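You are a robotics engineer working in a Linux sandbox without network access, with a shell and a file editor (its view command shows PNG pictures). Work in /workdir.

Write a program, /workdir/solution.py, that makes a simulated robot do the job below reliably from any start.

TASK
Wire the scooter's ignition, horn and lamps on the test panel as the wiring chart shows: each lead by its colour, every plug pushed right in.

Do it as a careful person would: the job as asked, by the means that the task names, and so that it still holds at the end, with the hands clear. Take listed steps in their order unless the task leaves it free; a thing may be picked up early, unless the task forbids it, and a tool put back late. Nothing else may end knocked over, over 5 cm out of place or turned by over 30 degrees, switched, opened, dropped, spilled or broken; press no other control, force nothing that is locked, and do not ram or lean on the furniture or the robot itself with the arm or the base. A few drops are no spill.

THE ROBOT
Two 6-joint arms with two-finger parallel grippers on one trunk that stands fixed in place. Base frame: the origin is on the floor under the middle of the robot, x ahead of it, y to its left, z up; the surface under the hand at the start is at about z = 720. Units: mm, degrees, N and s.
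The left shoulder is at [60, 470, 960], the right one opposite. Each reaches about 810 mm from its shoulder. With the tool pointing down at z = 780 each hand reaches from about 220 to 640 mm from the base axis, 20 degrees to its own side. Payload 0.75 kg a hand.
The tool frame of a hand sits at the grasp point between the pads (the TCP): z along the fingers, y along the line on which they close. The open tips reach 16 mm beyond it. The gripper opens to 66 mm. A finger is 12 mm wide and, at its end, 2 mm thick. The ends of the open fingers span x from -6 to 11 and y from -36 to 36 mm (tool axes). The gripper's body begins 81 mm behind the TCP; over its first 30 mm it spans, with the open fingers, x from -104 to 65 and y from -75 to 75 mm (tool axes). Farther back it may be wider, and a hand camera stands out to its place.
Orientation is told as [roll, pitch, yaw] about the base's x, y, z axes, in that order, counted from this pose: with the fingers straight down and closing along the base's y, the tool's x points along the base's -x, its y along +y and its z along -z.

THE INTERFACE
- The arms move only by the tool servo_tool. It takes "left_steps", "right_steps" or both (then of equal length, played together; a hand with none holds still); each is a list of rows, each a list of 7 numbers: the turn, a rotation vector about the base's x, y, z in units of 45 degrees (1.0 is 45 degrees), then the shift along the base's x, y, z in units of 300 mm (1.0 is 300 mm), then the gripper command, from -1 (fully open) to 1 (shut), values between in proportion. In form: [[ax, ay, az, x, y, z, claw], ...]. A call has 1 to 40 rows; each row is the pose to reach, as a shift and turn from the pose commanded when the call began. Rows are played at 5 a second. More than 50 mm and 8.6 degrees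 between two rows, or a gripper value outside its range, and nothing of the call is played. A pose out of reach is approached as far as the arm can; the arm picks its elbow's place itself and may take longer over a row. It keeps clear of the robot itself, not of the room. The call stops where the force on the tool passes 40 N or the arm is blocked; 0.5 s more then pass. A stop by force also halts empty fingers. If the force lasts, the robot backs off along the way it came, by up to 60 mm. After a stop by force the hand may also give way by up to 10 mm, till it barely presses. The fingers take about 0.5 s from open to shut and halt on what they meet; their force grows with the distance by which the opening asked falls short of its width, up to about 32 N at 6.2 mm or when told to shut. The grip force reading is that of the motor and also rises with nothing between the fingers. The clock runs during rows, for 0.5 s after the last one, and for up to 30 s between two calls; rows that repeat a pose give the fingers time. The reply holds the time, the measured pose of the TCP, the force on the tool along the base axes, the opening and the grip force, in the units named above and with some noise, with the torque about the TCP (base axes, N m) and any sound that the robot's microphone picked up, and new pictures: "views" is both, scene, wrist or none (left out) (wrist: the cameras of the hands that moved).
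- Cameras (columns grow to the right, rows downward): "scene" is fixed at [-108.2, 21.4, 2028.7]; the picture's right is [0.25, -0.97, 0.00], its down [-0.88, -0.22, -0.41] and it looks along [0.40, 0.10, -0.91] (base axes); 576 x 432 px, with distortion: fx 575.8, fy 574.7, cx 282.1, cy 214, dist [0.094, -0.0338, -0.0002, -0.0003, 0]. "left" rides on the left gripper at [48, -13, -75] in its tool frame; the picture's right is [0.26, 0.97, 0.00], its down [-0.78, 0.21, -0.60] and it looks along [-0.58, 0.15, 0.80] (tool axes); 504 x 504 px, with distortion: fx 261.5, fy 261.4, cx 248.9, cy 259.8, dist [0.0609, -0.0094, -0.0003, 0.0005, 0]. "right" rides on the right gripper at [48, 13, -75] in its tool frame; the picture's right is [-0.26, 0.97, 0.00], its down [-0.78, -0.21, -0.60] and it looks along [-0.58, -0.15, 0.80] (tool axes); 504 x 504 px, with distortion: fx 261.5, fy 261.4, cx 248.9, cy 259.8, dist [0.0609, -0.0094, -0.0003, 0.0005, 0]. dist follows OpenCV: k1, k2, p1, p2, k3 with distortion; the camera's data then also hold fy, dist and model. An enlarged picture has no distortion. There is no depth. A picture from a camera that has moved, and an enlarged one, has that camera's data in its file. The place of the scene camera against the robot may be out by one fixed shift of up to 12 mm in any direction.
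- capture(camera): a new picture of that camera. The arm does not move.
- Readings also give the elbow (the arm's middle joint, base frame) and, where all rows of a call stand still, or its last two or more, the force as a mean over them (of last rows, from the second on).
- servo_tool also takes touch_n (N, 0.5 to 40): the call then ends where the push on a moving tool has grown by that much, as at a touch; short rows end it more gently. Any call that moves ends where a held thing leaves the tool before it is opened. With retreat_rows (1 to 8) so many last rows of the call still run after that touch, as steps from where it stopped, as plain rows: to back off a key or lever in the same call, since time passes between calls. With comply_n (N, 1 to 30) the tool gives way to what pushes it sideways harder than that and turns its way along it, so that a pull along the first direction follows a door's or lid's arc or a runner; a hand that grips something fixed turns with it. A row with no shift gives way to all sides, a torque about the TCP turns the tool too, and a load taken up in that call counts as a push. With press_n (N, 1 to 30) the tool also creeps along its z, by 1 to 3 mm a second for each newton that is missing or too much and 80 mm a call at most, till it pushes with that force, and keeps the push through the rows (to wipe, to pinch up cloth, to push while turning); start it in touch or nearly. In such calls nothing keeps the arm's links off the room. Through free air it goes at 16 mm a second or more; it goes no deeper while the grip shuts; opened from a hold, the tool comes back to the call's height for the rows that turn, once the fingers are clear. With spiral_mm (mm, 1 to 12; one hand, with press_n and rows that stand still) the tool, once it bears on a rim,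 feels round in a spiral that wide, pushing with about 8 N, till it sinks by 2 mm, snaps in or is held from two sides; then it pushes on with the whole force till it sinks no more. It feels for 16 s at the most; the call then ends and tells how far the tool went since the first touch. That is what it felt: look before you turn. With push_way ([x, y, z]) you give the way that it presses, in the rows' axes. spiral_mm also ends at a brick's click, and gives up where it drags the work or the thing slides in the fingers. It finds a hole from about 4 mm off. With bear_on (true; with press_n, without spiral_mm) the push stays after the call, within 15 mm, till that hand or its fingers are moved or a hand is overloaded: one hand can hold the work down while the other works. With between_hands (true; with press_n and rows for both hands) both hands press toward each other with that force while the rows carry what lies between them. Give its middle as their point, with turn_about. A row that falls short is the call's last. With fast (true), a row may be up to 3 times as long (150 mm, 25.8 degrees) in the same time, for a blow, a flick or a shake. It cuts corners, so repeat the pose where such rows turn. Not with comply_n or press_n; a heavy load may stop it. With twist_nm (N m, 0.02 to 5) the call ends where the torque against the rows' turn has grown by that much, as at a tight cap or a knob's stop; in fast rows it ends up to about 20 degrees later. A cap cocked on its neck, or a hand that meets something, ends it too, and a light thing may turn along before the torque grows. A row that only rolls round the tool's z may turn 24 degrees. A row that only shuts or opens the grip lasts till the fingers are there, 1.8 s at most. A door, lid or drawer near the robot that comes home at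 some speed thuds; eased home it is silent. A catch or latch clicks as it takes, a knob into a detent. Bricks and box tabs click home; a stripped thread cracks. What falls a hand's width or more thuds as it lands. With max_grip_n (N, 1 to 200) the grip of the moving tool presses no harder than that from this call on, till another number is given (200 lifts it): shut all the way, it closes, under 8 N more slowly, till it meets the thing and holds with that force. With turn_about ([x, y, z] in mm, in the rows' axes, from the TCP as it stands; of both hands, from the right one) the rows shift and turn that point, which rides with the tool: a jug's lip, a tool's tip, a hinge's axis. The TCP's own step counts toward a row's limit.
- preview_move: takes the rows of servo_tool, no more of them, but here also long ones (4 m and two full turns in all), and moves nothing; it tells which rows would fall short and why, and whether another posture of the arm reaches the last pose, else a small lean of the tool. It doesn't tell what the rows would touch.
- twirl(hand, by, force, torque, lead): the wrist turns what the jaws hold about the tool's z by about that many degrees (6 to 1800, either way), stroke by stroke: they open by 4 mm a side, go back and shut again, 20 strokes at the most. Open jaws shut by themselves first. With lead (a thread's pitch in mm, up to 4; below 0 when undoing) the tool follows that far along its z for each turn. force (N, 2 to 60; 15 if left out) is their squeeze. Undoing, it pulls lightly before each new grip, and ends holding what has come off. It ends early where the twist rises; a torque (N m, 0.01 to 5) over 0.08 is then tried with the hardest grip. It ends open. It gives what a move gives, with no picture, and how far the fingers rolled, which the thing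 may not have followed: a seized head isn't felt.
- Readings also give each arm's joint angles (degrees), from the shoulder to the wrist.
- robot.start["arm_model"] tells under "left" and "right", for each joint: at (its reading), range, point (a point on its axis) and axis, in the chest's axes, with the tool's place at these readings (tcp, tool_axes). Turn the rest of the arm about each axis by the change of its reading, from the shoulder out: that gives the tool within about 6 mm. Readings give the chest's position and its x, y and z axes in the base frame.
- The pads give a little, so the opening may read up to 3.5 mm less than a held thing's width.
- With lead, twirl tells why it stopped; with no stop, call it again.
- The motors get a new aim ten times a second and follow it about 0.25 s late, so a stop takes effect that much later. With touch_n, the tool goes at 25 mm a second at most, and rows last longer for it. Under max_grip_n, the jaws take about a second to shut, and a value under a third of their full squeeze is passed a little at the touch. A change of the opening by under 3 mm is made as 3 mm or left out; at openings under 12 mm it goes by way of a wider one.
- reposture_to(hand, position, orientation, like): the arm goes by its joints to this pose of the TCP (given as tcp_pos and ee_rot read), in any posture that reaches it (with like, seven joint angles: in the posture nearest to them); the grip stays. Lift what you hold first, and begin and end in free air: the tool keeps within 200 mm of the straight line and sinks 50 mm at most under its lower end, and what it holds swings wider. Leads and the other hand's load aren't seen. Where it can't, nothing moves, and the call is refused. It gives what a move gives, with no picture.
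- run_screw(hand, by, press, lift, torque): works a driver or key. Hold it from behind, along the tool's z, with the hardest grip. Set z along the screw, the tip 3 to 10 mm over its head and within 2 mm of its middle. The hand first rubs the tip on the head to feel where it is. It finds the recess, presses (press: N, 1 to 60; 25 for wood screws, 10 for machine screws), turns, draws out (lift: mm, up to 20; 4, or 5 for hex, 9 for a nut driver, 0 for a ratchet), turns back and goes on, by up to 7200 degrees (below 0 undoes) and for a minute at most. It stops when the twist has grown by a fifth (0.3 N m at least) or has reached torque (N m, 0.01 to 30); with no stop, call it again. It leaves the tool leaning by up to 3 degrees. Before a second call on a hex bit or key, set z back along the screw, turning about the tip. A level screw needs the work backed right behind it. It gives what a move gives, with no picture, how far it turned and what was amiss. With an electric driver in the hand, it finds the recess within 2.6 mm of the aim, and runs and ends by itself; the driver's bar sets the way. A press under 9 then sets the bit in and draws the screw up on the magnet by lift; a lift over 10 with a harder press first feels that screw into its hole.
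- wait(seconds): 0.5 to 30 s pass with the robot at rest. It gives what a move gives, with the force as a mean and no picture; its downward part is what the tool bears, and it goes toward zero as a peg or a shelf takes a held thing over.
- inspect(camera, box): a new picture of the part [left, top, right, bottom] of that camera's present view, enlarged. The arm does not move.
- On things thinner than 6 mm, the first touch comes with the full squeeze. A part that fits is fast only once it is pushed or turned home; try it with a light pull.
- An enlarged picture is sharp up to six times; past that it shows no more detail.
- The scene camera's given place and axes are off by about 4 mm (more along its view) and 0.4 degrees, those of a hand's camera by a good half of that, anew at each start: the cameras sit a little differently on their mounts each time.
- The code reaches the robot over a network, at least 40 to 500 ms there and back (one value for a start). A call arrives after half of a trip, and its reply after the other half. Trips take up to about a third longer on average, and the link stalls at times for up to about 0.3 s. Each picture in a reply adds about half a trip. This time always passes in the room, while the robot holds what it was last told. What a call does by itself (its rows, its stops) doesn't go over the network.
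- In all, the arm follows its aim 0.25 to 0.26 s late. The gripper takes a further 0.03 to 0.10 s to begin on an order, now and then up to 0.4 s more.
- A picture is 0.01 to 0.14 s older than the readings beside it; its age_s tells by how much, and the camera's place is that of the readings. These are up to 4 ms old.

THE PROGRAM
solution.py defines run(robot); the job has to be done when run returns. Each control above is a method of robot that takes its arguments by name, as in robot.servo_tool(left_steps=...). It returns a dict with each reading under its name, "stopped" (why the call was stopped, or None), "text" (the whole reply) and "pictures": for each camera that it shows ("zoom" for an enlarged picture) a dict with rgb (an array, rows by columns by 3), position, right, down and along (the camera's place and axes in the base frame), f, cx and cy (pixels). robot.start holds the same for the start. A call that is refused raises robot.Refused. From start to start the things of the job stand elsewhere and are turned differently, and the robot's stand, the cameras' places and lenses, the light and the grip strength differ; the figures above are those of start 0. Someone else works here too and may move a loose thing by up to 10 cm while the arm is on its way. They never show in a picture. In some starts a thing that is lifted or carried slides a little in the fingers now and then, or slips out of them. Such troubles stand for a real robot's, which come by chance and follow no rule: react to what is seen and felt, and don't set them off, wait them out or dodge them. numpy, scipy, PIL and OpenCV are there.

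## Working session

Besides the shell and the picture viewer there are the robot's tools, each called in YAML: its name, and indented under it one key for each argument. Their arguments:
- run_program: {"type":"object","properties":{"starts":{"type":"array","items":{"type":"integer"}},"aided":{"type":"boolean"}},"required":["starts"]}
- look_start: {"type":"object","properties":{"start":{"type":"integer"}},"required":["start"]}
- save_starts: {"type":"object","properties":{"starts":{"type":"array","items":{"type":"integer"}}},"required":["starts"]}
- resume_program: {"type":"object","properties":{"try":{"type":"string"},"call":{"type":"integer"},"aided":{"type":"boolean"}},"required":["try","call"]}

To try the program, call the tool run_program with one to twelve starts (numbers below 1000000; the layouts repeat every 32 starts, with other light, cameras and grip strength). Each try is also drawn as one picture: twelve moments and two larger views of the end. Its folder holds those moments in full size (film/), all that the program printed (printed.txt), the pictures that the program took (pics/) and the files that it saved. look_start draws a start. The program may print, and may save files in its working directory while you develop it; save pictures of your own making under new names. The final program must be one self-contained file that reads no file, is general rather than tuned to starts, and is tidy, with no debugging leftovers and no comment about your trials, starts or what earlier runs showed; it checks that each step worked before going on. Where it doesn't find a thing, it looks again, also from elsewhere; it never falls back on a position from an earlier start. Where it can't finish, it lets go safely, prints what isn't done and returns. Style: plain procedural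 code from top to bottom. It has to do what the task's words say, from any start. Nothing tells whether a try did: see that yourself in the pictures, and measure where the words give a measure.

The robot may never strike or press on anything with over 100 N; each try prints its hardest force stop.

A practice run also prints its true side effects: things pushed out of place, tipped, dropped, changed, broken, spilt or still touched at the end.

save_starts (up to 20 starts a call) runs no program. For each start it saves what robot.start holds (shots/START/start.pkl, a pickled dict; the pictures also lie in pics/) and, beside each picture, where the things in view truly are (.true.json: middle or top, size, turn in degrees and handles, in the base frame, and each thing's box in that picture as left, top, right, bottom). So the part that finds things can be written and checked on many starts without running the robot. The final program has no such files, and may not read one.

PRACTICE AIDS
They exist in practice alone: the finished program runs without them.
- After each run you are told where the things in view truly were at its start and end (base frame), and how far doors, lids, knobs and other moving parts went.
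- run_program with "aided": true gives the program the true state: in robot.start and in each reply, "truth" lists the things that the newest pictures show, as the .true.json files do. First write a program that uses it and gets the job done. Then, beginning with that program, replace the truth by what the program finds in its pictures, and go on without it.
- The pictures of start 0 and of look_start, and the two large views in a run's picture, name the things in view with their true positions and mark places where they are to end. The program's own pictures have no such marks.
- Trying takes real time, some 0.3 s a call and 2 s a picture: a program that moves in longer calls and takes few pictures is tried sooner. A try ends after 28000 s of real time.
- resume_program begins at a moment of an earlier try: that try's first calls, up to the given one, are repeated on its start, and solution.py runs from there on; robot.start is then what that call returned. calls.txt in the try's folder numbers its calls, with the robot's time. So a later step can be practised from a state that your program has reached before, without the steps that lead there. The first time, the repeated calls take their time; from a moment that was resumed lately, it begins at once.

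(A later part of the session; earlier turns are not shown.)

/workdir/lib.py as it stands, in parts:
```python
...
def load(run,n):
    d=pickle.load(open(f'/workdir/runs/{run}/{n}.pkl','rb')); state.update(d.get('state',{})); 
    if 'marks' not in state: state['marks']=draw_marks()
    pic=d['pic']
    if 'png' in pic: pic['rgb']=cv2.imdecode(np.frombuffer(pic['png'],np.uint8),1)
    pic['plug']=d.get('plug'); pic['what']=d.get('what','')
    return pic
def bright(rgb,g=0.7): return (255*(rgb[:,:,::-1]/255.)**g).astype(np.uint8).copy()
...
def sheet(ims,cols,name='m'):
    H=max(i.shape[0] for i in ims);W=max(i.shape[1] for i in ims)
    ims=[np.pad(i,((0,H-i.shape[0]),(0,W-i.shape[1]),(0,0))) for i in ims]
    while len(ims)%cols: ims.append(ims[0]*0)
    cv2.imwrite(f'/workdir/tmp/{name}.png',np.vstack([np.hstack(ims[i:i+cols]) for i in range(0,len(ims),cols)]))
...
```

```bash
cd /workdir && cat panel.py dev.py mk.sh final.py t52.py; cat t53.py t54.py; cat log.sh; nproc
```

```text
# ---------------------------------------------------------------- the panel
# Places on the panel are counted from its middle at the level of the sockets: x away from the robot, y to the left.

# Socket: x, y and the type size of the word printed in front of it.
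SOCKETS = {
    'MAGNETO IGN': (1, 162, 11.6), 'MAGNETO LIGHT': (1, 122, 11.35), 'COIL IGN': (1, 62, 11.6),
    'COIL STOP': (1, 22, 10.05), 'HORN HORN': (1, -50, 9.2), 'HEADLAMP HEAD': (1, -140, 9.7),
    'SWITCH IN': (-67, 115, 12.65), 'SWITCH STOP': (-67, 75, 10.05), 'SWITCH HORN': (-67, 35, 9.2),
    'SWITCH HEAD': (-67, -5, 9.7), 'SWITCH TAIL': (-67, -45, 12.7), 'TAIL LAMP TAIL': (-67, -115, 12.7)}
CAPTIONS = {
    'MAGNETO': (-28, 141.9, 11.35), 'COIL': (-28, 42, 14.1), 'HORN': (-28, -50, 11.35),
    'HEADLAMP': (-28, -140, 11.7), 'SWITCH': (-95, 35, 12.7), 'TAIL LAMP': (-95, -135, 14.1)}
PLATE_HALF, PLATE_Z, BOARD_Z, SOCKET_HEIGHT = (105, 195), -20.0, -36.0, 768.0

# Letter: advance and pen strokes, in hundredths of the type size.
GLYPHS = {
    'A': (72, "11 6 33 63 39 63 61 6, 22 23 50 23"),
    'C': (72, "62 51 53 61 39 64 19 56 12 35 19 13 39 5 54 9 63 19"),
    'D': (72, "14 6 14 63 38 63 56 54 61 35 56 15 38 6 14 6"),
    'E': (67, "56 63 14 63 14 6 57 6, 14 35 53 35"),
    'G': (78, "64 52 54 62 39 64 19 56 12 35 19 13 39 5 54 7 65 13 65 31 46 31"),
    'H': (72, "14 6 14 63, 58 6 58 63, 14 35 58 35"),
    'I': (28, "14 6 14 63"),
    'L': (61, "14 63 14 6 52 6"),
    'M': (83, "13 6 13 63 21 63 42 6 62 63 70 63 70 6"),
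    'N': (72, "13 6 13 63 17 63 55 6 59 6 59 63"),
    'O': (78, "39 5 19 13 12 35 19 56 39 64 59 56 66 35 59 13 39 5"),
    'P': (67, "14 6 14 63 42 63 56 55 56 38 42 30 14 30"),
    'R': (72, "14 6 14 63 45 63 59 56 59 40 45 32 14 32, 42 32 59 6"),
    'S': (67, "54 54 45 63 33 64 20 62 13 51 20 40 46 32 56 20 48 8 33 5 19 8 11 17"),
    'T': (61, "7 63 54 63, 30 63 30 6"),
    'W': (94, "9 63 26 6 47 63 68 6 85 63"),
    ' ': (28, "")}


def lettering(word, x, y, size):
    lines, pen = [], 0
    for before, letter in zip(' ' + word, word):
        pen -= {'TA': 7, 'TO': 2}.get(before + letter, 0)
        advance, strokes = GLYPHS[letter]
        lines += [np.array(s.split(), float).reshape(-1, 2) + [pen, 0] for s in strokes.split(',') if s]
        pen += advance
    return [np.c_[x - 0.07 + (s[:, 1] - 34.5) * size / 100, y - (s[:, 0] - pen / 2) * size / 100] for s in lines]


def draw_mark(centre, half, lines, width):
    n = np.round((np.array(half) + 4) * 12).astype(int)
    ink = np.zeros(2 * n + 1, np.uint8)
    points = [np.round(((s - centre[:2]) * 12 + n)[:, ::-1] * 16).astype(np.int32) for s in lines]
    cv2.polylines(ink, points, False, 255, round(width * 12), cv2.LINE_AA, 4)
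    return dict(centre=np.array(centre, float), half=np.array(half), ink=ink.astype(np.float32))


def draw_marks():
    """The socket rings and pieces of the printed words: the landmarks by which a camera finds its place."""
    angles = np.radians(np.arange(0, 361, 15))
    ring = 2.55 * np.c_[np.cos(angles), np.sin(angles)]
    marks = [draw_mark((x, y, 0), (5, 5), [ring + [x, y]], 0.85) for x, y, _ in SOCKETS.values()]
    words = [(name.split()[-1], x - 14, y, size, 0) for name, (x, y, size) in SOCKETS.items()]
    for word, x, y, size, z in words + [(name, *place, PLATE_Z) for name, place in CAPTIONS.items()]:
        lines = lettering(word, x, y, size)
        across = np.vstack(lines)[:, 1]
        cuts = np.linspace(across.min() - 2.5, across.max() + 2.5, max(1, round((np.ptp(across) + 5) / 17)) + 1)
        marks += [draw_mark((x, (a + b) / 2, z), (0.345 * size + 1, (b - a) / 2), lines, 0.13 * size) for a, b in zip(cuts, cuts[1:])]
    return marks


# ---------------------------------------------------------------- pictures

def camera_frame(pic):
    u, _, vt = np.linalg.svd(np.array([pic['right'], pic['down'], pic['along']], float).T)
    return frame(u @ vt, pic['position'])


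def pixels(pic, points, T=None):
    T = pic['T'] if T is None else T
    c = (np.asarray(points, float) - T[:3, 3]) @ T[:3, :3]
    return c[..., :2] / np.maximum(c[..., 2:], 1.0) * pic['f'] + [pic['cx'], pic['cy']]


def flatten(pic, image, centre, half, k, T=None):
    """A level patch as if seen from straight above, k pixels to the mm; rows run along x, columns along y."""
    n = np.round(np.array(half) * k).astype(int)
    K = np.array([[pic['f'], 0, pic['cx']], [0, pic['f'], pic['cy']], [0, 0, 1]])
    plane = np.array([[0, 1 / k, centre[0] - n[0] / k], [1 / k, 0, centre[1] - n[1] / k], [0, 0, centre[2]], [0, 0, 1]])
    H = K @ inv(pic['T'] if T is None else T)[:3] @ plane
    patch = cv2.warpPerspective(image, H, (2 * n[1] + 1, 2 * n[0] + 1), flags=cv2.INTER_LINEAR | cv2.WARP_INVERSE_MAP)
    patch[H[2, 0] * np.arange(2 * n[1] + 1) + H[2, 1] * np.arange(2 * n[0] + 1)[:, None] + H[2, 2] < 1] = 0
    return patch


def peak(score):
    """Offset of the best match from the middle of a score map, and its score."""
    i, j = np.unravel_index(np.argmax(score), score.shape)
    if not (0 < i < score.shape[0] - 1 and 0 < j < score.shape[1] - 1):
        return np.zeros(2), 0.0
    s = score[i - 1:i + 2, j - 1:j + 2].astype(float)
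    mixed = (s[2, 2] + s[0, 0] - s[0, 2] - s[2, 0]) / 4
    curve = np.array([[s[0, 1] + s[2, 1] - 2 * s[1, 1], mixed], [mixed, s[1, 0] + s[1, 2] - 2 * s[1, 1]]])
    step = -np.linalg.pinv(curve) @ [(s[2, 1] - s[0, 1]) / 2, (s[1, 2] - s[1, 0]) / 2]
    return np.array([i, j]) + step.clip(-1, 1) - np.array(score.shape) // 2, s[1, 1]


def match_mark(pic, grey, T, mark, reach, k):
    """Scores of a landmark at all places within reach of where it is expected; None if it cannot be in view."""
    uv = pixels(pic, mark['centre'] + np.array([[0, 0, 0], [1, 0, 0], [0, 1, 0]]), T)
    J = (uv[1:] - uv[0]).T
    scale = np.linalg.svd(J, compute_uv=False)
    margin = (reach - 5) * scale[0]
    if (mark['centre'] - T[:3, 3]) @ T[:3, 2] < 30 or scale[1] < 0.45:
        return None
    if np.any(uv[0] < -margin) or np.any(uv[0] > np.array(grey.shape[::-1]) + margin):
        return None
    blur = inv(J.T @ J) + np.eye(2) * (0.5 if reach > 8 else 0.15) ** 2
    grid = np.stack(np.mgrid[-3 * k:3 * k + 1, -3 * k:3 * k + 1], -1) / k
    kernel = np.exp(-0.5 * np.einsum('abi,ij,abj->ab', grid, inv(blur), grid))
    skip, middle, n = 12 // k, np.array(mark['ink'].shape) // 2, np.round(mark['half'] * k).astype(int)
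    ink = cv2.GaussianBlur(mark['ink'], (0, 0), 4 / k)[middle[0] % skip::skip, middle[1] % skip::skip]
    low, high = middle // skip - n, middle // skip + n + 1
    template = cv2.filter2D(ink, -1, kernel)[low[0]:high[0], low[1]:high[1]]
    patch = flatten(pic, grey, mark['centre'], (n + round(reach * k)) / k, k, T)
    return np.nan_to_num(cv2.matchTemplate(patch, template, cv2.TM_CCOEFF_NORMED)).clip(-1, 1)


def sight_marks(pic, grey, T, reach):
    """Landmarks found in a picture: their places on the panel, and their pixels."""
    k = 2 if reach > 8 else 3 if reach > 3 else 6
    maps = [(mark['centre'], match_mark(pic, grey, T, mark, reach, k)) for mark in state['marks']]
    maps = [(centre, score) for centre, score in maps if score is not None]
    shift = np.zeros(2)
    if reach > 8 and maps:
        votes = sum(cv2.dilate((score - 0.5).clip(0) ** 2, np.ones((13, 13))) for _, score in maps)
        i, j = np.unravel_index(np.argmax(cv2.GaussianBlur(votes, (0, 0), 2)), votes.shape)
        maps = [(centre, np.pad(score, 14)[i:i + 29, j:j + 29]) for centre, score in maps]
        shift = (np.array([i, j]) - np.array(votes.shape) // 2) / k
    found = [(centre, *peak(score)) for centre, score in maps]
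    found = [(centre, centre + np.r_[shift + offset / k, 0]) for centre, offset, best in found if best > (0.6 if reach > 3 else 0.75)]
    found = np.reshape(found, (-1, 2, 3))
    return found[:, 0], pixels(pic, found[:, 1], T)


def locate(pic, spread, reach):
    """Fit the camera's pose to the landmarks. Gives the pose, the root of its weight and the count of landmarks that agree."""
    grey = pic['rgb'].astype(np.float32).mean(2)
    prior = np.linalg.cholesky(inv(spread)).T
    v = np.zeros(6)
    for r in [reach] + [r for r in (7, 3, 1.5) if r < reach]:
        places, uv = sight_marks(pic, grey, pic['T'] @ nudge(v), r)
        if len(places) < 2:
            return None, None, 0
        noise = np.hypot(0.25, 0.08 * pic['f'] / norm(places - pic['T'][:3, 3], axis=1))[:, None]

        def misses(v):
            return ((pixels(pic, places, pic['T'] @ nudge(v)) - uv) / noise).ravel()

        for tolerance in np.repeat([40, 12, 4] if r >= 3 else [4, 2.5], 3):
            distance = norm(misses(v).reshape(-1, 2), axis=1)
            weight = np.repeat(1 / np.sqrt(1 + (distance / tolerance) ** 4), 2)
            A = jacobian(misses, v, [0.01] * 6) * weight[:, None]
            v = v - np.linalg.lstsq(np.vstack([A, prior]), np.r_[weight * misses(v), prior @ v], rcond=None)[0]
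    u, s, vt = np.linalg.svd(A, full_matrices=False)
    pull = -u.T @ (weight * misses(v))
    return pic['T'] @ nudge(v), (s[:, None] * vt, pull), int((distance < 3).sum())


def look(hand, box=(0, 0, 504, 504), need=3):
    """Take a picture with a hand's camera, and correct the calibration by the landmarks in it."""
    pic = dict(state['robot'].inspect(camera=hand, box=[int(b) for b in box])['pictures']['zoom'], hand=hand)
    arm = state[hand]
    q = arm['q'] = inverse(hand, camera_frame(pic) @ inv(arm['mount']))
    rest = np.arange(len(state['x']))[arm_part(hand)][REST]
    fade = np.ones(len(state['x']))
    fade[rest] = min(nearness(hand, q), 0.98)
    state['x'], state['P'] = state['x'] * fade, state['P'] * np.outer(fade, fade)
    state['P'][rest, rest] += (1 - fade[rest] ** 2) * ARM_SPREAD[REST] ** 2
    state['P'][:6, :6] += np.diag([0, 0, 0.02, 0.15, 0.15, 0]) ** 2
    arm['seen_at'] = q

    def camera(x):
        return true_tool(hand, q, x) @ tool_camera(hand, x)

    pic['T'] = camera(state['x'])
    A = jacobian(lambda x: twist(inv(pic['T']) @ camera(x)), state['x'], [0.01] * len(state['x']))
    spread = A @ state['P'] @ A.T
    doubt = np.sqrt(np.trace(spread[:3, :3])) * np.radians(1) * (pic['T'][2, 3] + 100) + np.sqrt(np.trace(spread[3:, 3:]))
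    reach = float(np.clip(2 * doubt + 3, 6, 70))
    T, weight, pic['marks'] = locate(pic, spread * 4, reach)
    if pic['marks'] >= (need if reach < 15 else 6 if reach < 35 else 10):
        calibrate(hand, lambda x: weight[0] @ twist(inv(T) @ camera(x)) - weight[1])
        pic['T'] = camera(state['x'])
    else:
        pic['marks'] = 0
    return pic


def panel_from_afar():
    """The rough place of the blue-grey panel in the scene camera's picture, in the base frame."""
    pic = state['robot'].inspect(camera='scene', box=[0, 0, 576, 432])['pictures']['zoom']
    rgb = cv2.GaussianBlur(pic['rgb'].astype(np.float32), (0, 0), 1)
    blue = np.clip((rgb[..., 2] + rgb[..., 1] - 2 * rgb[..., 0]) / (rgb.sum(2) + 60), -0.1, 0.1)
    centre, k = np.array([500, 0, SOCKET_HEIGHT + PLATE_Z]), 0.25
    plan = flatten(pic, blue, centre, (500, 700), k, camera_frame(pic))
    grid = np.stack(np.mgrid[-40:41, -62:63], -1) / k
    best = (-1, None)
    for yaw in range(-20, 21, 4):
        inside = np.all(np.abs(grid @ turn([0, 0, yaw])[:2, :2]) < PLATE_HALF, -1)
        offset, score = peak(cv2.matchTemplate(plan, inside.astype(np.float32), cv2.TM_CCOEFF_NORMED))
        if score > best[0]:
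            best = score, np.r_[0, 0, yaw, centre[:2] + offset / k, SOCKET_HEIGHT]
    return best[1]


import pickle
np.set_printoptions(precision=2, suppress=True, linewidth=250)
count = [0]
def slim():
    return {k: v for k, v in state.items() if k not in ('robot', 'marks', 'reply')}
def fmt(v):
    if isinstance(v, (float, np.floating)): return '%.2f' % v
    if isinstance(v, (tuple, list)): return '(' + ', '.join(fmt(a) for a in v) + ')'
    if isinstance(v, np.ndarray): return '[' + ' '.join(('%.2f' if np.abs(v).max() < 1.01 else '%.1f') % a for a in v.ravel()) + ']'
    return str(v)
def note(hand, what, *values, pic=None, plug=None):
    r = state['reply']; name = ''
    if pic is not None:
        count[0] += 1; name = 'p%03d' % count[0]
        small = dict(pic); small['png'] = cv2.imencode('.png', small.pop('rgb'))[1].tobytes()
        pickle.dump(dict(pic=small, state=slim(), plug=plug, what=what), open(name + '.pkl', 'wb'))
    print('%6.1f' % r['clock'], hand[0], what, name, *[fmt(v) for v in values], '|', *tool(hand)[:3, 3].round().astype(int), 'q', *state[hand]['q'].round().astype(int), 'g', state[hand]['gap'])
def dump(name='state'):
    pickle.dump(slim(), open(name + '.pkl', 'wb')); print('dumped', name, 'at', state['reply']['clock'])
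def restore(robot, data):
    import base64, zlib
    state.update(pickle.loads(zlib.decompress(base64.b64decode(data)))); state['robot'] = robot; state.setdefault('snaps', 0); state.setdefault('rests', {}); state.setdefault('doubtful', {s: False for s in state['seated']}); state.setdefault('drawn', dict.fromkeys(SOCKETS, 0)); state.setdefault('home', {s: True for s in state['seated']}); state['prices'] = {}; state['marks'] = draw_marks(); take_readings(robot.start)
def scene(centre, half=200):
    pic = state['robot'].inspect(camera='scene', box=[0, 0, 576, 432])['pictures']['zoom'] if 'scenecam' not in state else state['scenecam']
    pic = state['scenecam'] = {k: v for k, v in pic.items() if k != 'rgb'}
    c = apply(nudge(state['x'][:6]), centre)
    u, v = pixels(pic, c, camera_frame(pic)); w = min(half * pic['f'] / norm(c - pic['position']), 288)
    u = np.clip(u, w, 576 - w); v = np.clip(v, .75 * w, 432 - .75 * w)
    note('left', 'scene', pic=state['robot'].inspect(camera='scene', box=[int(u - w), int(v - .75 * w), int(u + w), int(v + .75 * w)])['pictures']['zoom'])
_connect = connect
def connect(colour, socket):
    ok = _connect(colour, socket)
    print('RESULT', colour, socket, ok, state['home'].get(socket), state['doubtful'].get(socket)); scene((-20, 0, 30), 300); dump(socket.replace(' ', '_'))
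    return ok
#!/bin/bash
# mk.sh exp.py [statefile]
cd /workdir
cat core.py panel.py plug.py $( [ -f job.py ] && echo job.py ) dev.py > solution.py
if [ -n "$2" ]; then python3 -c "
import base64,zlib;print('DATA =',repr(base64.b64encode(zlib.compress(open('$2','rb').read())).decode()))" >> solution.py; fi
cat $1 >> solution.py
python3 -m py_compile solution.py
"""Build the tidy solution.py from the parts."""
import re, py_compile, sys
out = []
for name in ('core.py', 'panel.py', 'plug.py', 'job.py'):
    for line in open('/workdir/' + name).read().split('\n')[:-1]:
        m = re.search(r'  # DEBUG(=(.*))?$', line)
        if not m: out.append(line)
        elif m.group(2): out.append(re.match(' *', line).group(0) + m.group(2))
target = sys.argv[1] if len(sys.argv) > 1 else '/workdir/solution.py'
open(target, 'w').write('\n'.join(out) + '\n')
py_compile.compile(target, doraise=True)
exec(open('/workdir/lib.py').read())
import sys,glob
from multiprocessing import Pool
def cases():
    out=[]
    for d in sorted(glob.glob('runs/04[04]*')):
        run=d.split('/')[1]
        L=[l.split() for l in open(d+'/printed.txt') if l.strip()]
        for a,b in zip(L,L[1:]):
            if len(b)>4 and b[2] in('checked','short') and a[2]=='plug':
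                if run in('044_start169','044_start175') and float(b[0])>(1450 if '169' in run else 1210): continue
                v=b[b.index('|')-1]; out.append((run,a[3],b[2],None if v=='None' else float(v),float(a[6])))
    return out
def which(pic):
    return min(SOCKETS,key=lambda s: norm(pixels(pic,mouth(s)+13.5*UP)-np.array(pic['rgb'].shape[1::-1])/2))
def new(pic,socket):
    fits=[fit_outline([pic], plug_outline, standing_plug(socket, h) @ nudge([0,0,roll,0,0,0]), (2,2,15,2,2,3), [2.2,1.4,0.8,0.5]) for h in (0,3,6,10) for roll in (-15,0,15)]
    P,share=max(fits,key=lambda f:f[1])
    eye = pic['T'][:3, 3] - mouth(socket)
    ray = P[:3, 3] - mouth(socket) - eye
    centre = eye - ray * (eye[:2] @ ray[:2]) / (ray[:2] @ ray[:2])
    return centre[2]-BODY,share,norm(centre[:2]),norm(centre-eye-ray)/norm(ray),np.degrees(np.arccos(-unit(ray)[2])),P[2,2]
def trial(c):
    pic=load(c[0],c[1]); s=which(pic)
    return c,s,new(pic,s)
if __name__=='__main__':
    cv2.setNumThreads(1)
    R=Pool(2).map(trial,cases()); pickle.dump(R,open('tmp/t52.pkl','wb'))
import pickle,numpy as np
R=pickle.load(open('/workdir/tmp/t52.pkl','rb'))
np.set_printoptions(precision=2,suppress=True,linewidth=200)
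C=[(c,s,r) for c,s,r in R if c[2]=='short']; F=[(c,s,r) for c,s,r in R if c[2]=='checked']
d=np.array([r[0]-c[3] for c,s,r in C if c[3] is not None]); print('close',len(C),'diff pct',np.percentile(d,[0,1,5,50,95,99,100]),'share',np.percentile([r[1] for c,s,r in C],[0,1,5,50]))
for c,s,r in C:
    if c[3] is None or abs(r[0]-c[3])>0.35 or r[1]<0.55: print('  ',c,s,np.array(r))
A=np.array([r for c,s,r in F]); print('far',len(F))
for lo,hi in ((0,.4),(.4,.5),(.5,.6),(.6,.7),(.7,1)):
  for a0,a1 in ((0,15),(15,22),(22,30),(30,90)):
    m=(A[:,1]>=lo)&(A[:,1]<hi)&(A[:,4]>=a0)&(A[:,4]<a1)
    if m.sum(): print(lo,hi,'angle',a0,a1,m.sum(),np.percentile(A[m,0],[0,5,50,95,100]))
exec(open('/workdir/lib.py').read())
import sys,glob
name=sys.argv[1]; ims=[]
for d in sorted(glob.glob(sys.argv[2] if len(sys.argv)>2 else 'runs/04[04]*')):
    run=d.split('/')[1]; last=None; shorts=[]; seen=None
    for l in open(d+'/printed.txt'):
        w=l.split()
        if l.startswith('RESULT'):
            if name in l: break
            last=None; shorts=[]; seen=None
        elif len(w)>3 and w[2]=='over': last=w[3]; hand=w[1]
        elif len(w)>3 and w[2]=='insertion': head=w[4]
        elif len(w)>3 and w[2]=='short': shorts.append(w[3])
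        elif len(w)>3 and w[2]=='plug' and last and not seen: seen=w[3]
    pic=load(run,last); im=cv2.resize(bright(pic['rgb']),(304,304),interpolation=cv2.INTER_AREA)
    cv2.putText(im,f"{run[9:]} {hand}{head} {state['x'][3]:.0f},{state['x'][4]:.0f}",(3,14),0,0.5,(0,255,255),1); cv2.putText(im,' '.join(shorts),(3,30),0,0.5,(0,255,255),1); ims.append(im)
sheet(ims,5)
#!/bin/bash
# log.sh run [pattern] [width]
grep -E "${2:-RESULT|pushed|lay down|depth|grasp|insertion}" runs/$1/printed.txt | sed -e 's/ it sank and bears again.*/ SANK/' -e 's/the force on the tool passed its limit.*/FORCE/' -e 's/  */ /g' | cut -c1-${3:-130}
2
```

```bash
cd /workdir && cat lib.py show.py; python3 t53.py | tail -40; awk '/RESULT white SWITCH STOP/,/RESULT green SWITCH HORN/' runs/044_start169/printed.txt | cut -c1-190 | head -90
```

```text
import os
for f in ('core.py','panel.py','plug.py','job.py','dev.py'):
    exec(open('/workdir/'+f).read())
def load(run,n):
    d=pickle.load(open(f'/workdir/runs/{run}/{n}.pkl','rb')); state.update(d.get('state',{})); 
    if 'marks' not in state: state['marks']=draw_marks()
    pic=d['pic']
    if 'png' in pic: pic['rgb']=cv2.imdecode(np.frombuffer(pic['png'],np.uint8),1)
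    pic['plug']=d.get('plug'); pic['what']=d.get('what','')
    return pic
def bright(rgb,g=0.7): return (255*(rgb[:,:,::-1]/255.)**g).astype(np.uint8).copy()
def overlay(pic,P,k=3,half=40,g=0.7):
    im=cv2.resize(bright(pic['rgb'],g),None,fx=k,fy=k,interpolation=cv2.INTER_CUBIC)
    X,_=plug_outline(apply(inv(P),pic['T'][:3,3])); X=np.vstack([X,[[0,0,PIN_TIP]]])
    for u in pixels(pic,apply(P,X)): cv2.circle(im,tuple(((u+.5)*k).astype(int)),1,(255,0,255),-1)
    c=(pixels(pic,P[:3,3])+.5)*k; s=half*k*pic['f']/norm(P[:3,3]-pic['T'][:3,3])
    M=np.array([[s/200,0,c[0]-s],[0,s/200,c[1]-s]])
    return cv2.warpAffine(im,M,(400,400),flags=cv2.WARP_INVERSE_MAP|cv2.INTER_LINEAR)
def sheet(ims,cols,name='m'):
    H=max(i.shape[0] for i in ims);W=max(i.shape[1] for i in ims)
    ims=[np.pad(i,((0,H-i.shape[0]),(0,W-i.shape[1]),(0,0))) for i in ims]
    while len(ims)%cols: ims.append(ims[0]*0)
    cv2.imwrite(f'/workdir/tmp/{name}.png',np.vstack([np.hstack(ims[i:i+cols]) for i in range(0,len(ims),cols)]))
class Fake: pass
def offline(s):
    import json
    r=Fake(); r.start=pickle.load(open(f'/workdir/shots/{s}/start.pkl','rb')); start_up(r)
    state['x']=np.zeros(66); state['seated']={}; state['prices']={}; state['at work']=None
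    state['x'][3:6]=[*CENTRES[s],768]
import json
CENTRES={int(k):v for k,v in json.load(open('/workdir/centres.json')).items()} if os.path.exists('/workdir/centres.json') else {}
import sys
exec(open('/workdir/lib.py').read())
# usage: show.py rundir cols size n n n-m ...
run,cols,size=sys.argv[1],int(sys.argv[2]),int(sys.argv[3])
ims=[]; ns=[]
for a in sys.argv[4:]:
    if a[0].isdigit():
        b=a.split('-'); ns+=['p%03d'%i for i in range(int(b[0]),int(b[-1])+1)]
    else:
        import re
        ns+=[m.group(1) for m in re.finditer(r' %s (p\d\d\d)'%a, open(f'/workdir/runs/{run}/printed.txt').read())]
for n in ns:
    if not os.path.exists(f'/workdir/runs/{run}/{n}.pkl'): continue
    pic=load(run,n); im=bright(pic['rgb'])
    if pic['plug'] is not None:
        P=pic['plug']; X,_=plug_outline(apply(inv(P),pic['T'][:3,3])); X=np.vstack([X,[[0,0,PIN_TIP]]])
        for u in pixels(pic,apply(P,X)): cv2.circle(im,tuple(np.clip(u+.5,-999,999).astype(int)),1,(255,0,255),-1)
    k=size/im.shape[1]; im=cv2.resize(im,None,fx=k,fy=k,interpolation=cv2.INTER_AREA if k<1 else cv2.INTER_CUBIC)
    cv2.putText(im,n+' '+pic['what'],(3,14),0,0.5,(0,255,255),1); ims.append(im)
sheet(ims,cols)
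close 384 diff pct [-1.47 -0.63 -0.1  -0.    0.01  0.39  3.87] share [0.27 0.45 0.63 0.8 ]
   ('040_start120', 'p065', 'short', 1.06, 0.62) COIL STOP [-0.4   0.9   0.23  0.01 72.86 -1.  ]
   ('040_start98', 'p071', 'short', 0.42, 0.58) COIL STOP [-0.48  0.76  0.05  0.01 72.18 -1.  ]
   ('040_start98', 'p072', 'short', 0.45, 0.57) COIL STOP [-0.04  0.62  0.38  0.01 63.34 -1.  ]
   ('044_start165', 'p064', 'short', 0.19, 0.64) MAGNETO LIGHT [-0.39  0.79  0.5   0.   59.19 -1.  ]
   ('044_start169', 'p108', 'short', 1.37, 0.83) HORN HORN [ 1.61  0.45  0.45  0.07 70.28 -1.  ]
   ('044_start169', 'p109', 'short', 1.49, 0.76) HORN HORN [ 5.36  0.54  0.8   0.   74.4  -1.  ]
   ('044_start169', 'p110', 'short', 1.52, 0.84) HORN HORN [ 0.05  0.54  0.49  0.   73.65 -1.  ]
   ('044_start169', 'p111', 'short', 1.58, 0.81) HORN HORN [ 2.72  0.44  0.26  0.08 75.89 -0.98]
   ('044_start169', 'p193', 'short', None, 0.44) HORN HORN [ 2.14  0.37  0.5   0.05 71.78 -1.  ]
   ('044_start169', 'p194', 'short', 0.31, 0.52) HORN HORN [-0.23  0.56  0.58  0.   58.07 -1.  ]
   ('044_start169', 'p195', 'short', None, 0.46) HORN HORN [-0.49  0.47  0.63  0.   59.6  -1.  ]
   ('044_start169', 'p196', 'short', None, 0.36) HORN HORN [10.02  0.27  0.21  0.02 63.87 -1.  ]
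   ('044_start169', 'p197', 'short', None, 0.4) HORN HORN [ 0.88  0.27  0.96  0.   62.68 -1.  ]
   ('044_start172', 'p064', 'short', 0.11, 0.64) MAGNETO LIGHT [-0.44  0.8   0.49  0.   58.27 -1.  ]
   ('044_start172', 'p192', 'short', None, 0.52) HORN HORN [-0.19  0.54  0.01  0.   65.34 -1.  ]
   ('044_start172', 'p193', 'short', 0.49, 0.53) HORN HORN [-0.07  0.59  0.4   0.01 66.66 -1.  ]
   ('044_start173', 'p060', 'short', 0.33, 0.71) MAGNETO LIGHT [-0.46  0.87  0.53  0.   69.38 -1.  ]
   ('044_start177', 'p103', 'short', 1.53, 0.72) HORN HORN [ 2.28  0.66  0.52  0.01 74.8  -1.  ]
   ('044_start177', 'p104', 'short', 1.68, 0.68) HORN HORN [ 2.52  0.6   0.53  0.01 65.92 -1.  ]
far 704
0 0.4 angle 0 15 1 [1.44 1.44 1.44 1.44 1.44]
0.4 0.5 angle 0 15 1 [1.13 1.13 1.13 1.13 1.13]
0.4 0.5 angle 15 22 3 [0.4  0.47 1.11 2.69 2.86]
0.5 0.6 angle 0 15 3 [0.21 0.25 0.67 0.75 0.76]
0.5 0.6 angle 15 22 12 [-0.66 -0.27  1.3   2.32  2.75]
0.5 0.6 angle 22 30 14 [-0.08 -0.05  0.76  1.55  1.67]
0.5 0.6 angle 30 90 10 [0.19 0.23 0.45 0.88 0.95]
0.6 0.7 angle 0 15 17 [-0.61 -0.43  0.42  1.53  1.84]
0.6 0.7 angle 15 22 36 [-0.96 -0.5   0.5   2.3   2.52]
0.6 0.7 angle 22 30 52 [-0.04  0.12  0.67  1.3   2.52]
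0.6 0.7 angle 30 90 52 [-0.38  0.08  0.43  0.83  1.1 ]
0.7 1 angle 0 15 31 [-0.17 -0.04  0.46  1.09  1.24]
0.7 1 angle 15 22 114 [-1.21 -0.57  0.4   1.25  1.77]
0.7 1 angle 22 30 180 [-0.89 -0.3   0.25  1.07  2.56]
0.7 1 angle 30 90 178 [-0.68  0.    0.38  0.99  1.61]
RESULT white SWITCH STOP True True False
 576.9 l scene p096 | -107 51 77 q -66 38 97 58 74 -133 g 26.0
dumped SWITCH_STOP at 576.9
 586.3 r overlook p097 [60.7 -252.2 -28.7] 7 | 29 -275 137 q 33 31 77 -1 58 -3 g 66.0
 586.3 r plug p098 green 1.00 0.92 [62.5 -252.8 -28.9] [0.01 1.00 -0.00] | 29 -275 137 q 33 31 77 -1 58 -3 g 66.0
 586.3 r plug p099 green 0.99 0.82 [110.4 -252.8 -29.0] [0.00 1.00 -0.00] | 30 -274 138 q 33 31 77 -1 58 -3 g 66.0
 586.3 l options  ((4.63, right), (8.41, right)) | -171 343 269 q -5 -19 113 -5 88 -8 g 66.0
 586.3 r grasp  4.63 (32, 56, 0, 0) [62.5 -252.8 -28.9] 89.65 | 30 -274 138 q 33 31 77 -1 58 -3 g 66.0
 597.0 r plug p100 green 0.96 0.81 [63.2 -252.9 -28.5] [0.01 1.00 -0.01] | 60 -267 20 q 22 49 71 36 53 89 g 31.9
 599.2 r plug p101 green 0.88 0.84 [63.1 -252.6 -28.5] [0.00 1.00 -0.01] | 62 -262 -10 q 22 53 72 40 49 84 g 31.9
 603.6 r down  [0.4 0.2 0.3 -1.1 -1.5 0.9] | 62 -262 -20 q 22 54 71 41 49 82 g 31.9
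 606.9 r held p102 0.90 0.84 True [2.9 -0.0 11.8] 56.98 | 63 -262 8 q 22 51 72 40 51 85 g 12.8
 606.9 r wave  ([62.5 -261.6 280.0], 110.00) | 63 -262 8 q 22 51 72 40 51 85 g 12.8
 618.5 r wave  ([-170.5 14.0 280.0], 130.00) | 65 -261 292 q 30 23 64 7 61 -59 g 12.8
 622.2 r wave  ([-165.0 -1.0 209.0], 110.00) | -180 11 287 q 75 28 63 -31 49 -5 g 12.8
 623.9 r wave  ([-140.4 -68.6 180.0], 110.00) | -168 -5 223 q 71 32 64 -22 52 -6 g 12.5
 626.1 r wave  ([-117.4 -131.6 125.0], 110.00) | -147 -71 190 q 66 23 85 -21 40 -8 g 12.5
 628.7 r insertion  1.31 15 | -121 -135 140 q 53 21 96 7 34 -48 g 12.5
 634.5 r held p103 0.77 0.90 True [3.0 -0.1 12.2] 59.72 | -10 -56 49 q 62 54 69 -77 39 97 g 12.5
 636.1 r over p104 0 | -6 -51 48 q 62 55 70 -84 38 106 g 12.5
 636.1 r held p105 0.75 0.05 True [3.0 -0.0 12.1] 59.61 | -6 -51 48 q 62 55 70 -84 38 106 g 12.5
 643.6 r enter  [-1.3 -2.2 0.2] [-0.3 0.2 1.9] [0.8 1.2 -1.4] [1.1 1.6 -1.0] | -7 -51 34 q 62 57 69 -84 38 107 g 12.5
 660.2 r pushed  B 3 [0.2 -0.2 -4.5] 4  4 [0.2 -0.2 -7.1] 5  9 [0.3 -0.2 -9.1] 11  13 [-0.2 -0.3 -10.1] 13  17 [-0.3 -0.2 -11.0] 15  20 [-0.5 -0.3 -11.3] 20  22 [-0.5 -0.1 -12.6] 21  | -8 -5
 661.4 r held p106 0.78 0.62 True [2.9 0.0 12.1] 57.66 | -9 -53 23 q 62 58 70 -87 37 110 g 12.8
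 664.5 r plug p107 green 0.73 0.72 [-0.4 -51.1 15.0] [-0.02 0.02 -1.00] | -21 -55 38 q 63 54 73 -86 38 110 g 25.7
 664.5 r short  2.25 | -21 -55 38 q 63 54 73 -86 38 110 g 25.7
 688.4 r pushed  B 12 [0.1 -1.1 28.9] 12  17 [-0.5 -1.2 28.8] 16  22 [-0.6 -1.3 28.7] 22  25 [-0.7 -1.6 28.4] 25  27 [-0.6 -1.6 28.0] 30  28 [-0.5 -1.4 28.0] 31  28 [-0.7 -1.4 28.0] 31  | -7
 692.4 r plug p108 green 0.79 0.83 [0.7 -51.1 14.0] [-0.01 0.03 -1.00] | -17 -57 62 q 63 52 75 -92 39 117 g 26.4
 692.4 r short  1.37 | -17 -57 62 q 63 52 75 -92 39 117 g 26.4
 719.4 r pushed  B 12 [0.2 -1.2 28.3] 12  17 [-0.1 -1.2 28.2] 17  22 [0.0 -1.2 28.0] 24  25 [-0.1 -1.3 27.8] 28  27 [-0.1 -1.4 27.7] 30  28 [0.0 -1.4 27.5] 32 * 25 [-0.0 -1.8 27.5] 27 * | -6
 723.4 r plug p109 green 0.84 0.76 [1.0 -50.7 14.0] [0.00 0.03 -1.00] | -16 -56 59 q 63 52 76 -96 39 120 g 26.4
 723.4 r short  1.49 | -16 -56 59 q 63 52 76 -96 39 120 g 26.4
 747.6 r pushed  B 12 [0.7 -1.6 27.9] 12  17 [-0.1 -1.5 27.8] 16  22 [-0.6 -1.1 27.3] 23  25 [-0.8 -1.1 27.1] 28  27 [-0.9 -1.2 27.0] 30  28 [-1.0 -1.2 26.8] 31  28 [-1.1 -1.1 26.8] 28  | -8
 751.7 r plug p110 green 0.80 0.84 [1.5 -50.6 13.9] [-0.02 0.03 -1.00] | -19 -56 59 q 63 52 77 -99 40 123 g 25.7
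 751.7 r short  1.52 | -19 -56 59 q 63 52 77 -99 40 123 g 25.7
 775.6 r pushed  B 12 [0.7 -1.6 28.7] 12  17 [0.6 -1.4 28.6] 19  22 [0.1 -1.6 28.1] 25  25 [-0.1 -1.6 27.9] 28  27 [-0.1 -1.8 28.1] 30  28 [-0.1 -1.8 28.0] 32  28 [-0.0 -1.8 28.0] 30  | -7 -
 780.0 r plug p111 green 0.84 0.81 [0.9 -50.8 14.1] [-0.01 0.03 -1.00] | -18 -57 59 q 63 52 79 -104 40 128 g 26.4
 780.0 r short  1.58 | -18 -57 59 q 63 52 79 -104 40 128 g 26.4
 780.0 r withdraw  32.00 | -18 -57 59 q 63 52 79 -104 40 128 g 26.4
RESULT green HORN HORN True False True
 782.3 l scene p112 | -173 344 269 q -5 -19 114 -6 88 -8 g 66.0
dumped HORN_HORN at 782.3
 788.5 r overlook p113 [-145.0 8.4 -36.0] 29 | -163 -24 139 q 65 43 55 -1 66 -2 g 66.0
 788.5 r plug p114 green 0.98 0.89 [-137.3 31.6 -25.4] [-0.70 0.65 -0.29] | -163 -24 139 q 65 43 55 -1 66 -2 g 66.0
 788.5 l options  ((1.27, left)) | -173 344 269 q -5 -19 114 -6 88 -8 g 66.0
 795.3 l grasp  1.27 (32, 56, -7, 0) [-137.3 31.6 -25.4] 136.95 | -173 344 269 q -5 -19 114 -6 88 -8 g 66.0
 800.5 l plug p115 green 0.97 0.90 [-137.9 31.1 -25.5] [-0.69 0.65 -0.30] | -138 25 19 q -50 46 72 -1 81 -12 g 31.9
 802.5 l plug p116 green 0.99 0.90 [-137.9 31.1 -25.5] [-0.69 0.65 -0.30] | -135 28 -5 q -50 48 75 -1 76 -12 g 31.9
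 807.1 l down  [0.1 -0.5 -0.1 -2.9 -0.0 -2.5] | -132 24 -12 q -50 49 74 -1 75 -12 g 31.9
 810.4 l held p117 0.83 0.34 True [4.9 0.0 15.7] 56.71 | -134 26 15 q -50 46 74 -1 78 -12 g 12.3
 810.4 l wave  ([-83.4 79.5 131.5], 38.66) | -134 26 15 q -50 46 74 -1 78 -12 g 12.3
 817.5 l wave  ([-51.4 47.5 70.0], 38.66) | -82 81 149 q -41 16 97 1 57 -76 g 12.3
 819.5 l wave  ([-67.0 35.0 50.0], 18.66) | -53 54 82 q -41 28 91 1 51 -76 g 12.3
 821.5 l insertion  0.00 25 | -64 36 65 q -45 38 77 4 68 -72 g 12.3
 824.9 l held p118 0.79 0.24 True [4.8 0.0 15.8] 57.13 | -73 30 64 q -63 41 91 61 69 -127 g 12.3
 826.7 l over p119 11 | -78 33 49 q -63 43 91 61 69 -129 g 12.3
 826.7 l held p120 0.79 0.09 True [4.8 -0.0 15.9] 57.41 | -78 33 49 q -63 43 91 61 69 -129 g 12.3
 832.5 l enter  [-0.2 -0.9 5.3] [-0.7 -0.5 3.4] [-0.3 -0.3 -1.3] [0.5 -0.8 -2.3] | -77 30 37 q -63 45 90 61 69 -130 g 12.3
 849.2 l pushed  B 3 [0.6 -0.2 -5.0] 6  4 [0.3 -0.3 -8.0] 7  9 [0.3 -0.3 -9.3] 13  13 [0.3 0.0 -9.7] 17  17 [0.3 0.0 -10.2] 18  20 [0.1 -0.3 -10.7] 22  22 [0.0 -0.3 -11.0] 24  | -77 28 28 q 
 850.4 l held p121 0.74 0.07 True [4.8 -0.0 15.9] 57.33 | -77 29 28 q -64 48 87 61 72 -129 g 12.3
 854.5 l plug p122 green 1.00 0.83 [-67.5 34.2 16.5] [0.01 0.04 -1.00] | -87 23 45 q -65 46 87 59 74 -128 g 26.4
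 854.5 l short  3.77 | -87 23 45 q -65 46 87 59 74 -128 g 26.4
 868.7 l pushed  B 12 [0.6 0.5 29.6] 16  17 [-0.3 0.7 26.2] 16 * 25 [-0.2 0.8 25.8] 25 * | -73 32 42 q -63 47 87 60 73 -129 g 6.6
 872.8 l plug p123 green 0.94 0.74 [-67.5 35.3 12.5] [0.02 -0.02 -1.00] | -82 26 59 q -64 45 87 59 75 -128 g 25.5
 872.8 l short  -0.11 | -82 26 59 q -64 45 87 59 75 -128 g 25.5
 872.8 l withdraw  32.00 | -82 26 59 q -64 45 87 59 75 -128 g 25.5
RESULT green SWITCH HORN True True False
```

```bash
cd /workdir && cat > t55.py <<'E'
exec(open('/workdir/lib.py').read())
import sys,glob
name=sys.argv[1]; ims=[]
for run in sys.argv[2:]:
    d='runs/'+run; last=None; seen=None; res=False
    for l in open(d+'/printed.txt'):
        w=l.split()
        if res and len(w)>3 and w[2]=='scene': sc=w[3]; break
        if l.startswith('RESULT'):
            if name in l: res=True; continue
            last=None; seen=None
        elif len(w)>3 and w[2]=='over': last=w[3]
        elif len(w)>3 and w[2]=='plug' and last and not seen: seen=w[3]
    for n in (last,seen,sc):
        pic=load(run,n); im=bright(pic['rgb']); 
        if n==sc:
            h,w_=im.shape[:2]; im=im[h//6:h-h//6,w_//4:w_-w_//4]
        im=cv2.resize(im,(380,380),interpolation=cv2.INTER_AREA); cv2.putText(im,run[9:],(3,14),0,0.5,(0,255,255),1); ims.append(im)
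sheet(ims,3)
E
python3 t55.py "HORN HORN" 044_start169 044_start177 044_start173 044_start163
```

```text
(no output)
```

View /workdir/tmp/m.png

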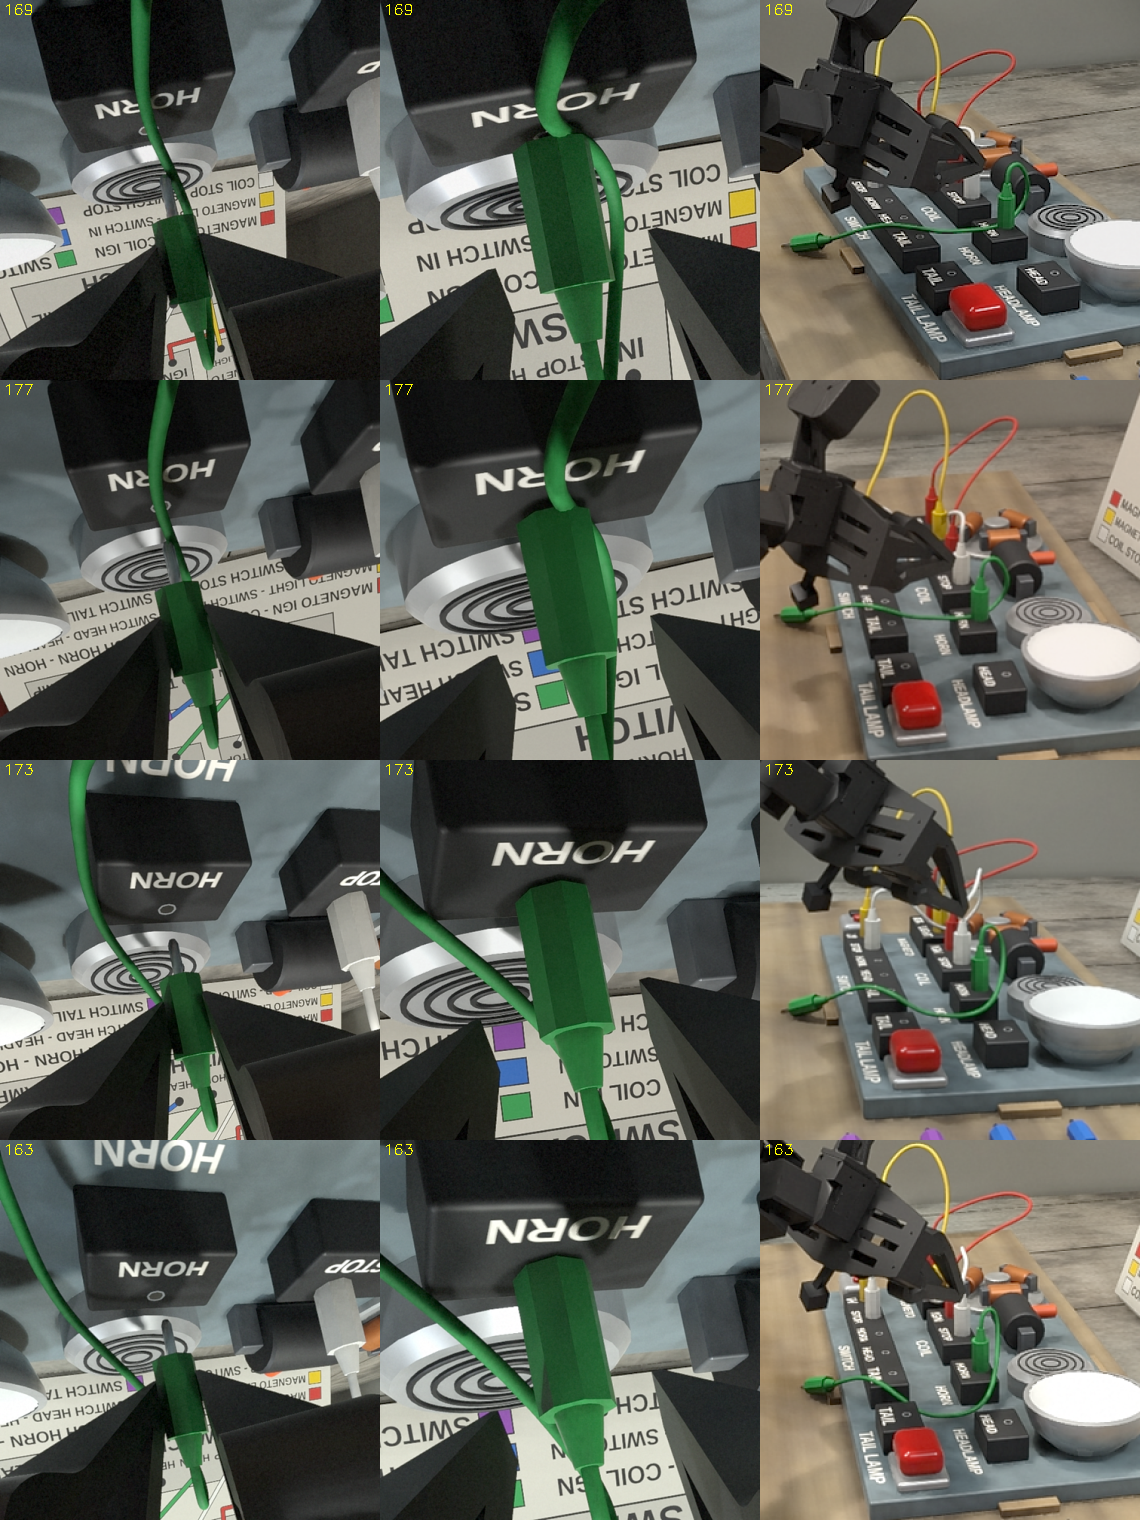

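```bash
cd /workdir && cat > t56.py <<'E'
import glob,collections,pickle,numpy as np
R={(c[0],c[1]):(c,r) for c,s,r in pickle.load(open('tmp/t52.pkl','rb'))}
seqs=[];after=[]
for d in sorted(glob.glob('runs/04[014]*')):
    run=d.split('/')[1]; seq=[]; lastp=None
    for l in open(d+'/printed.txt'):
        w=l.split()
        if len(w)<3: continue
        if w[2]=='pushed': seq.append('*' if '*' in l else 'p')
        elif w[2]=='plug': lastp=w[3]
        elif w[2]=='short':
            v=w[3]
            if (run,lastp) in R:
                c,r=R[run,lastp]
                if r[1]>c[4] and r[1]>0.52: v='%.2f'%r[0]
            seq.append(v)
            if len(seq)>1 and seq[-2]=='*' and v!='None': after.append(float(v))
        elif w[2]=='withdraw': seq.append('/')
        elif w[0]=='RESULT' or w[2] in('check',):
            if sum(s in 'p*' for s in seq)>2 or any(a=='*' and b not in '/p*' and (b=='None' or float(b)>0.1) for a,b in zip(seq,seq[1:])): print(run,' '.join(w[1:4]),' '.join(seq))
            seq=[]
print(len(after),np.percentile(after,[0,5,50,90,95,98,100]))
E
python3 t56.py
```

```text
040_start106 red COIL IGN * 1.11 p -0.28 /
040_start106 yellow SWITCH IN p p / 4.36 * -0.24 /
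040_start106 green HORN HORN p / 4.34 p 1.89 * -0.14 /
040_start106 blue HEADLAMP HEAD p 3.69 p 1.71 * 0.88 p -0.04 /
040_start106 purple SWITCH TAIL p 3.79 * 0.68 p 0.21 /
040_start106 purple TAIL LAMP * 0.41 p -0.13 /
040_start115 blue HEADLAMP HEAD p 3.59 * 0.57 p -0.26 /
040_start117 white SWITCH STOP * 0.31 /
040_start117 green HORN HORN * 0.40 p 0.03 /
040_start117 blue HEADLAMP HEAD * 0.91 p -0.43 /
040_start117 purple SWITCH TAIL * 0.44 p 0.07 /
040_start126 red COIL IGN * 0.25 /
040_start126 white SWITCH STOP * 0.36 p -0.26 /
040_start96 green HORN HORN * 0.55 p -0.15 /
040_start96 blue HEADLAMP HEAD p 3.70 p 2.44 * 0.54 p -0.11 /
040_start98 blue HEADLAMP HEAD p / 4.03 * 0.49 p -0.46 /
041_start128 purple SWITCH TAIL p 1.84 * 0.25 /
041_start128 white COIL STOP p 4.80 * 0.84 p 1.47 p 1.70 p 1.63 /
041_start128 white SWITCH STOP p 3.71 * 0.58 p -0.19 /
041_start129 red COIL IGN * 0.87 p 0.32 /
041_start129 green HORN HORN p / 5.35 * 0.23 /
041_start129 green SWITCH HORN * 0.35 /
041_start129 blue HEADLAMP HEAD p 6.03 * 0.61 p 0.14 /
041_start129 purple TAIL LAMP p 1.72 * 0.28 /
041_start132 white COIL STOP * 0.27 /
041_start132 blue HEADLAMP HEAD * 0.27 /
041_start132 blue SWITCH HEAD * 0.59 p 0.22 /
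041_start132 purple TAIL LAMP * 0.91 p 0.57 p -0.32 /
041_start136 green HORN HORN p / 3.52 * 0.20 /
041_start139 white COIL STOP * 0.33 /
041_start139 white SWITCH STOP * 0.21 /
041_start139 green SWITCH HORN * 0.15 /
041_start144 green HORN HORN p 2.39 p 1.50 * 0.52 p -0.34 /
041_start144 green SWITCH HORN * 0.16 /
041_start144 purple SWITCH TAIL * 0.13 /
044_start128 red COIL IGN * 0.25 /
044_start128 purple SWITCH TAIL * 1.17 p -0.43 /
044_start163 green HORN HORN * 0.62 p -0.24 /
044_start163 blue SWITCH HEAD * 0.34 /
044_start165 white COIL STOP p 1.54 * 0.73 p -0.04 /
044_start165 green HORN HORN p 0.96 * 0.48 p 0.50 /
044_start166 red COIL IGN * 0.66 p -0.70 /
044_start166 blue SWITCH HEAD * 0.13 /
044_start167 white COIL STOP * 0.23 /
044_start167 blue HEADLAMP HEAD * 0.33 /
044_start167 blue SWITCH HEAD * 0.14 /
044_start167 purple SWITCH TAIL * 0.88 p -0.09 /
044_start167 purple TAIL LAMP p 3.61 * 0.81 p -0.11 /
044_start169 white SWITCH STOP * 0.55 p -0.15 /
044_start169 green HORN HORN p 2.54 p 1.37 * 1.49 p 1.52 p 1.58 /
044_start169 l check p199 None p -0.23 p None p None p None / -0.06 /
044_start172 white SWITCH STOP * 0.44 p -0.06 /
044_start172 r check p194 0.93 p 0.26 p -0.19 p -0.07 /
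044_start173 white COIL STOP p 3.67 * 0.88 p -0.30 /
044_start173 green HORN HORN * 0.83 p -0.20 /
044_start173 blue HEADLAMP HEAD p 4.32 p 3.75 * 0.56 p -0.40 /
044_start173 purple TAIL LAMP * 0.15 /
044_start175 yellow SWITCH IN * 0.12 /
044_start175 white SWITCH STOP * 0.87 p -0.15 /
044_start175 purple SWITCH TAIL p 1.22 * 0.64 p -0.32 /
044_start177 green HORN HORN * 1.53 p 1.68 p 1.32 p 1.28 p 1.39 /
044_start177 blue SWITCH HEAD * 1.13 p -0.13 /
044_start177 purple SWITCH TAIL p 1.85 * 0.50 p -0.07 /
044_start177 purple TAIL LAMP * 0.43 p -0.29 /
044_start178 red MAGNETO IGN * 0.21 /
044_start180 green HORN HORN * 0.12 /
308 [-0.92   -0.62   -0.215   0.483   0.7125  0.9058  1.53  ]
```

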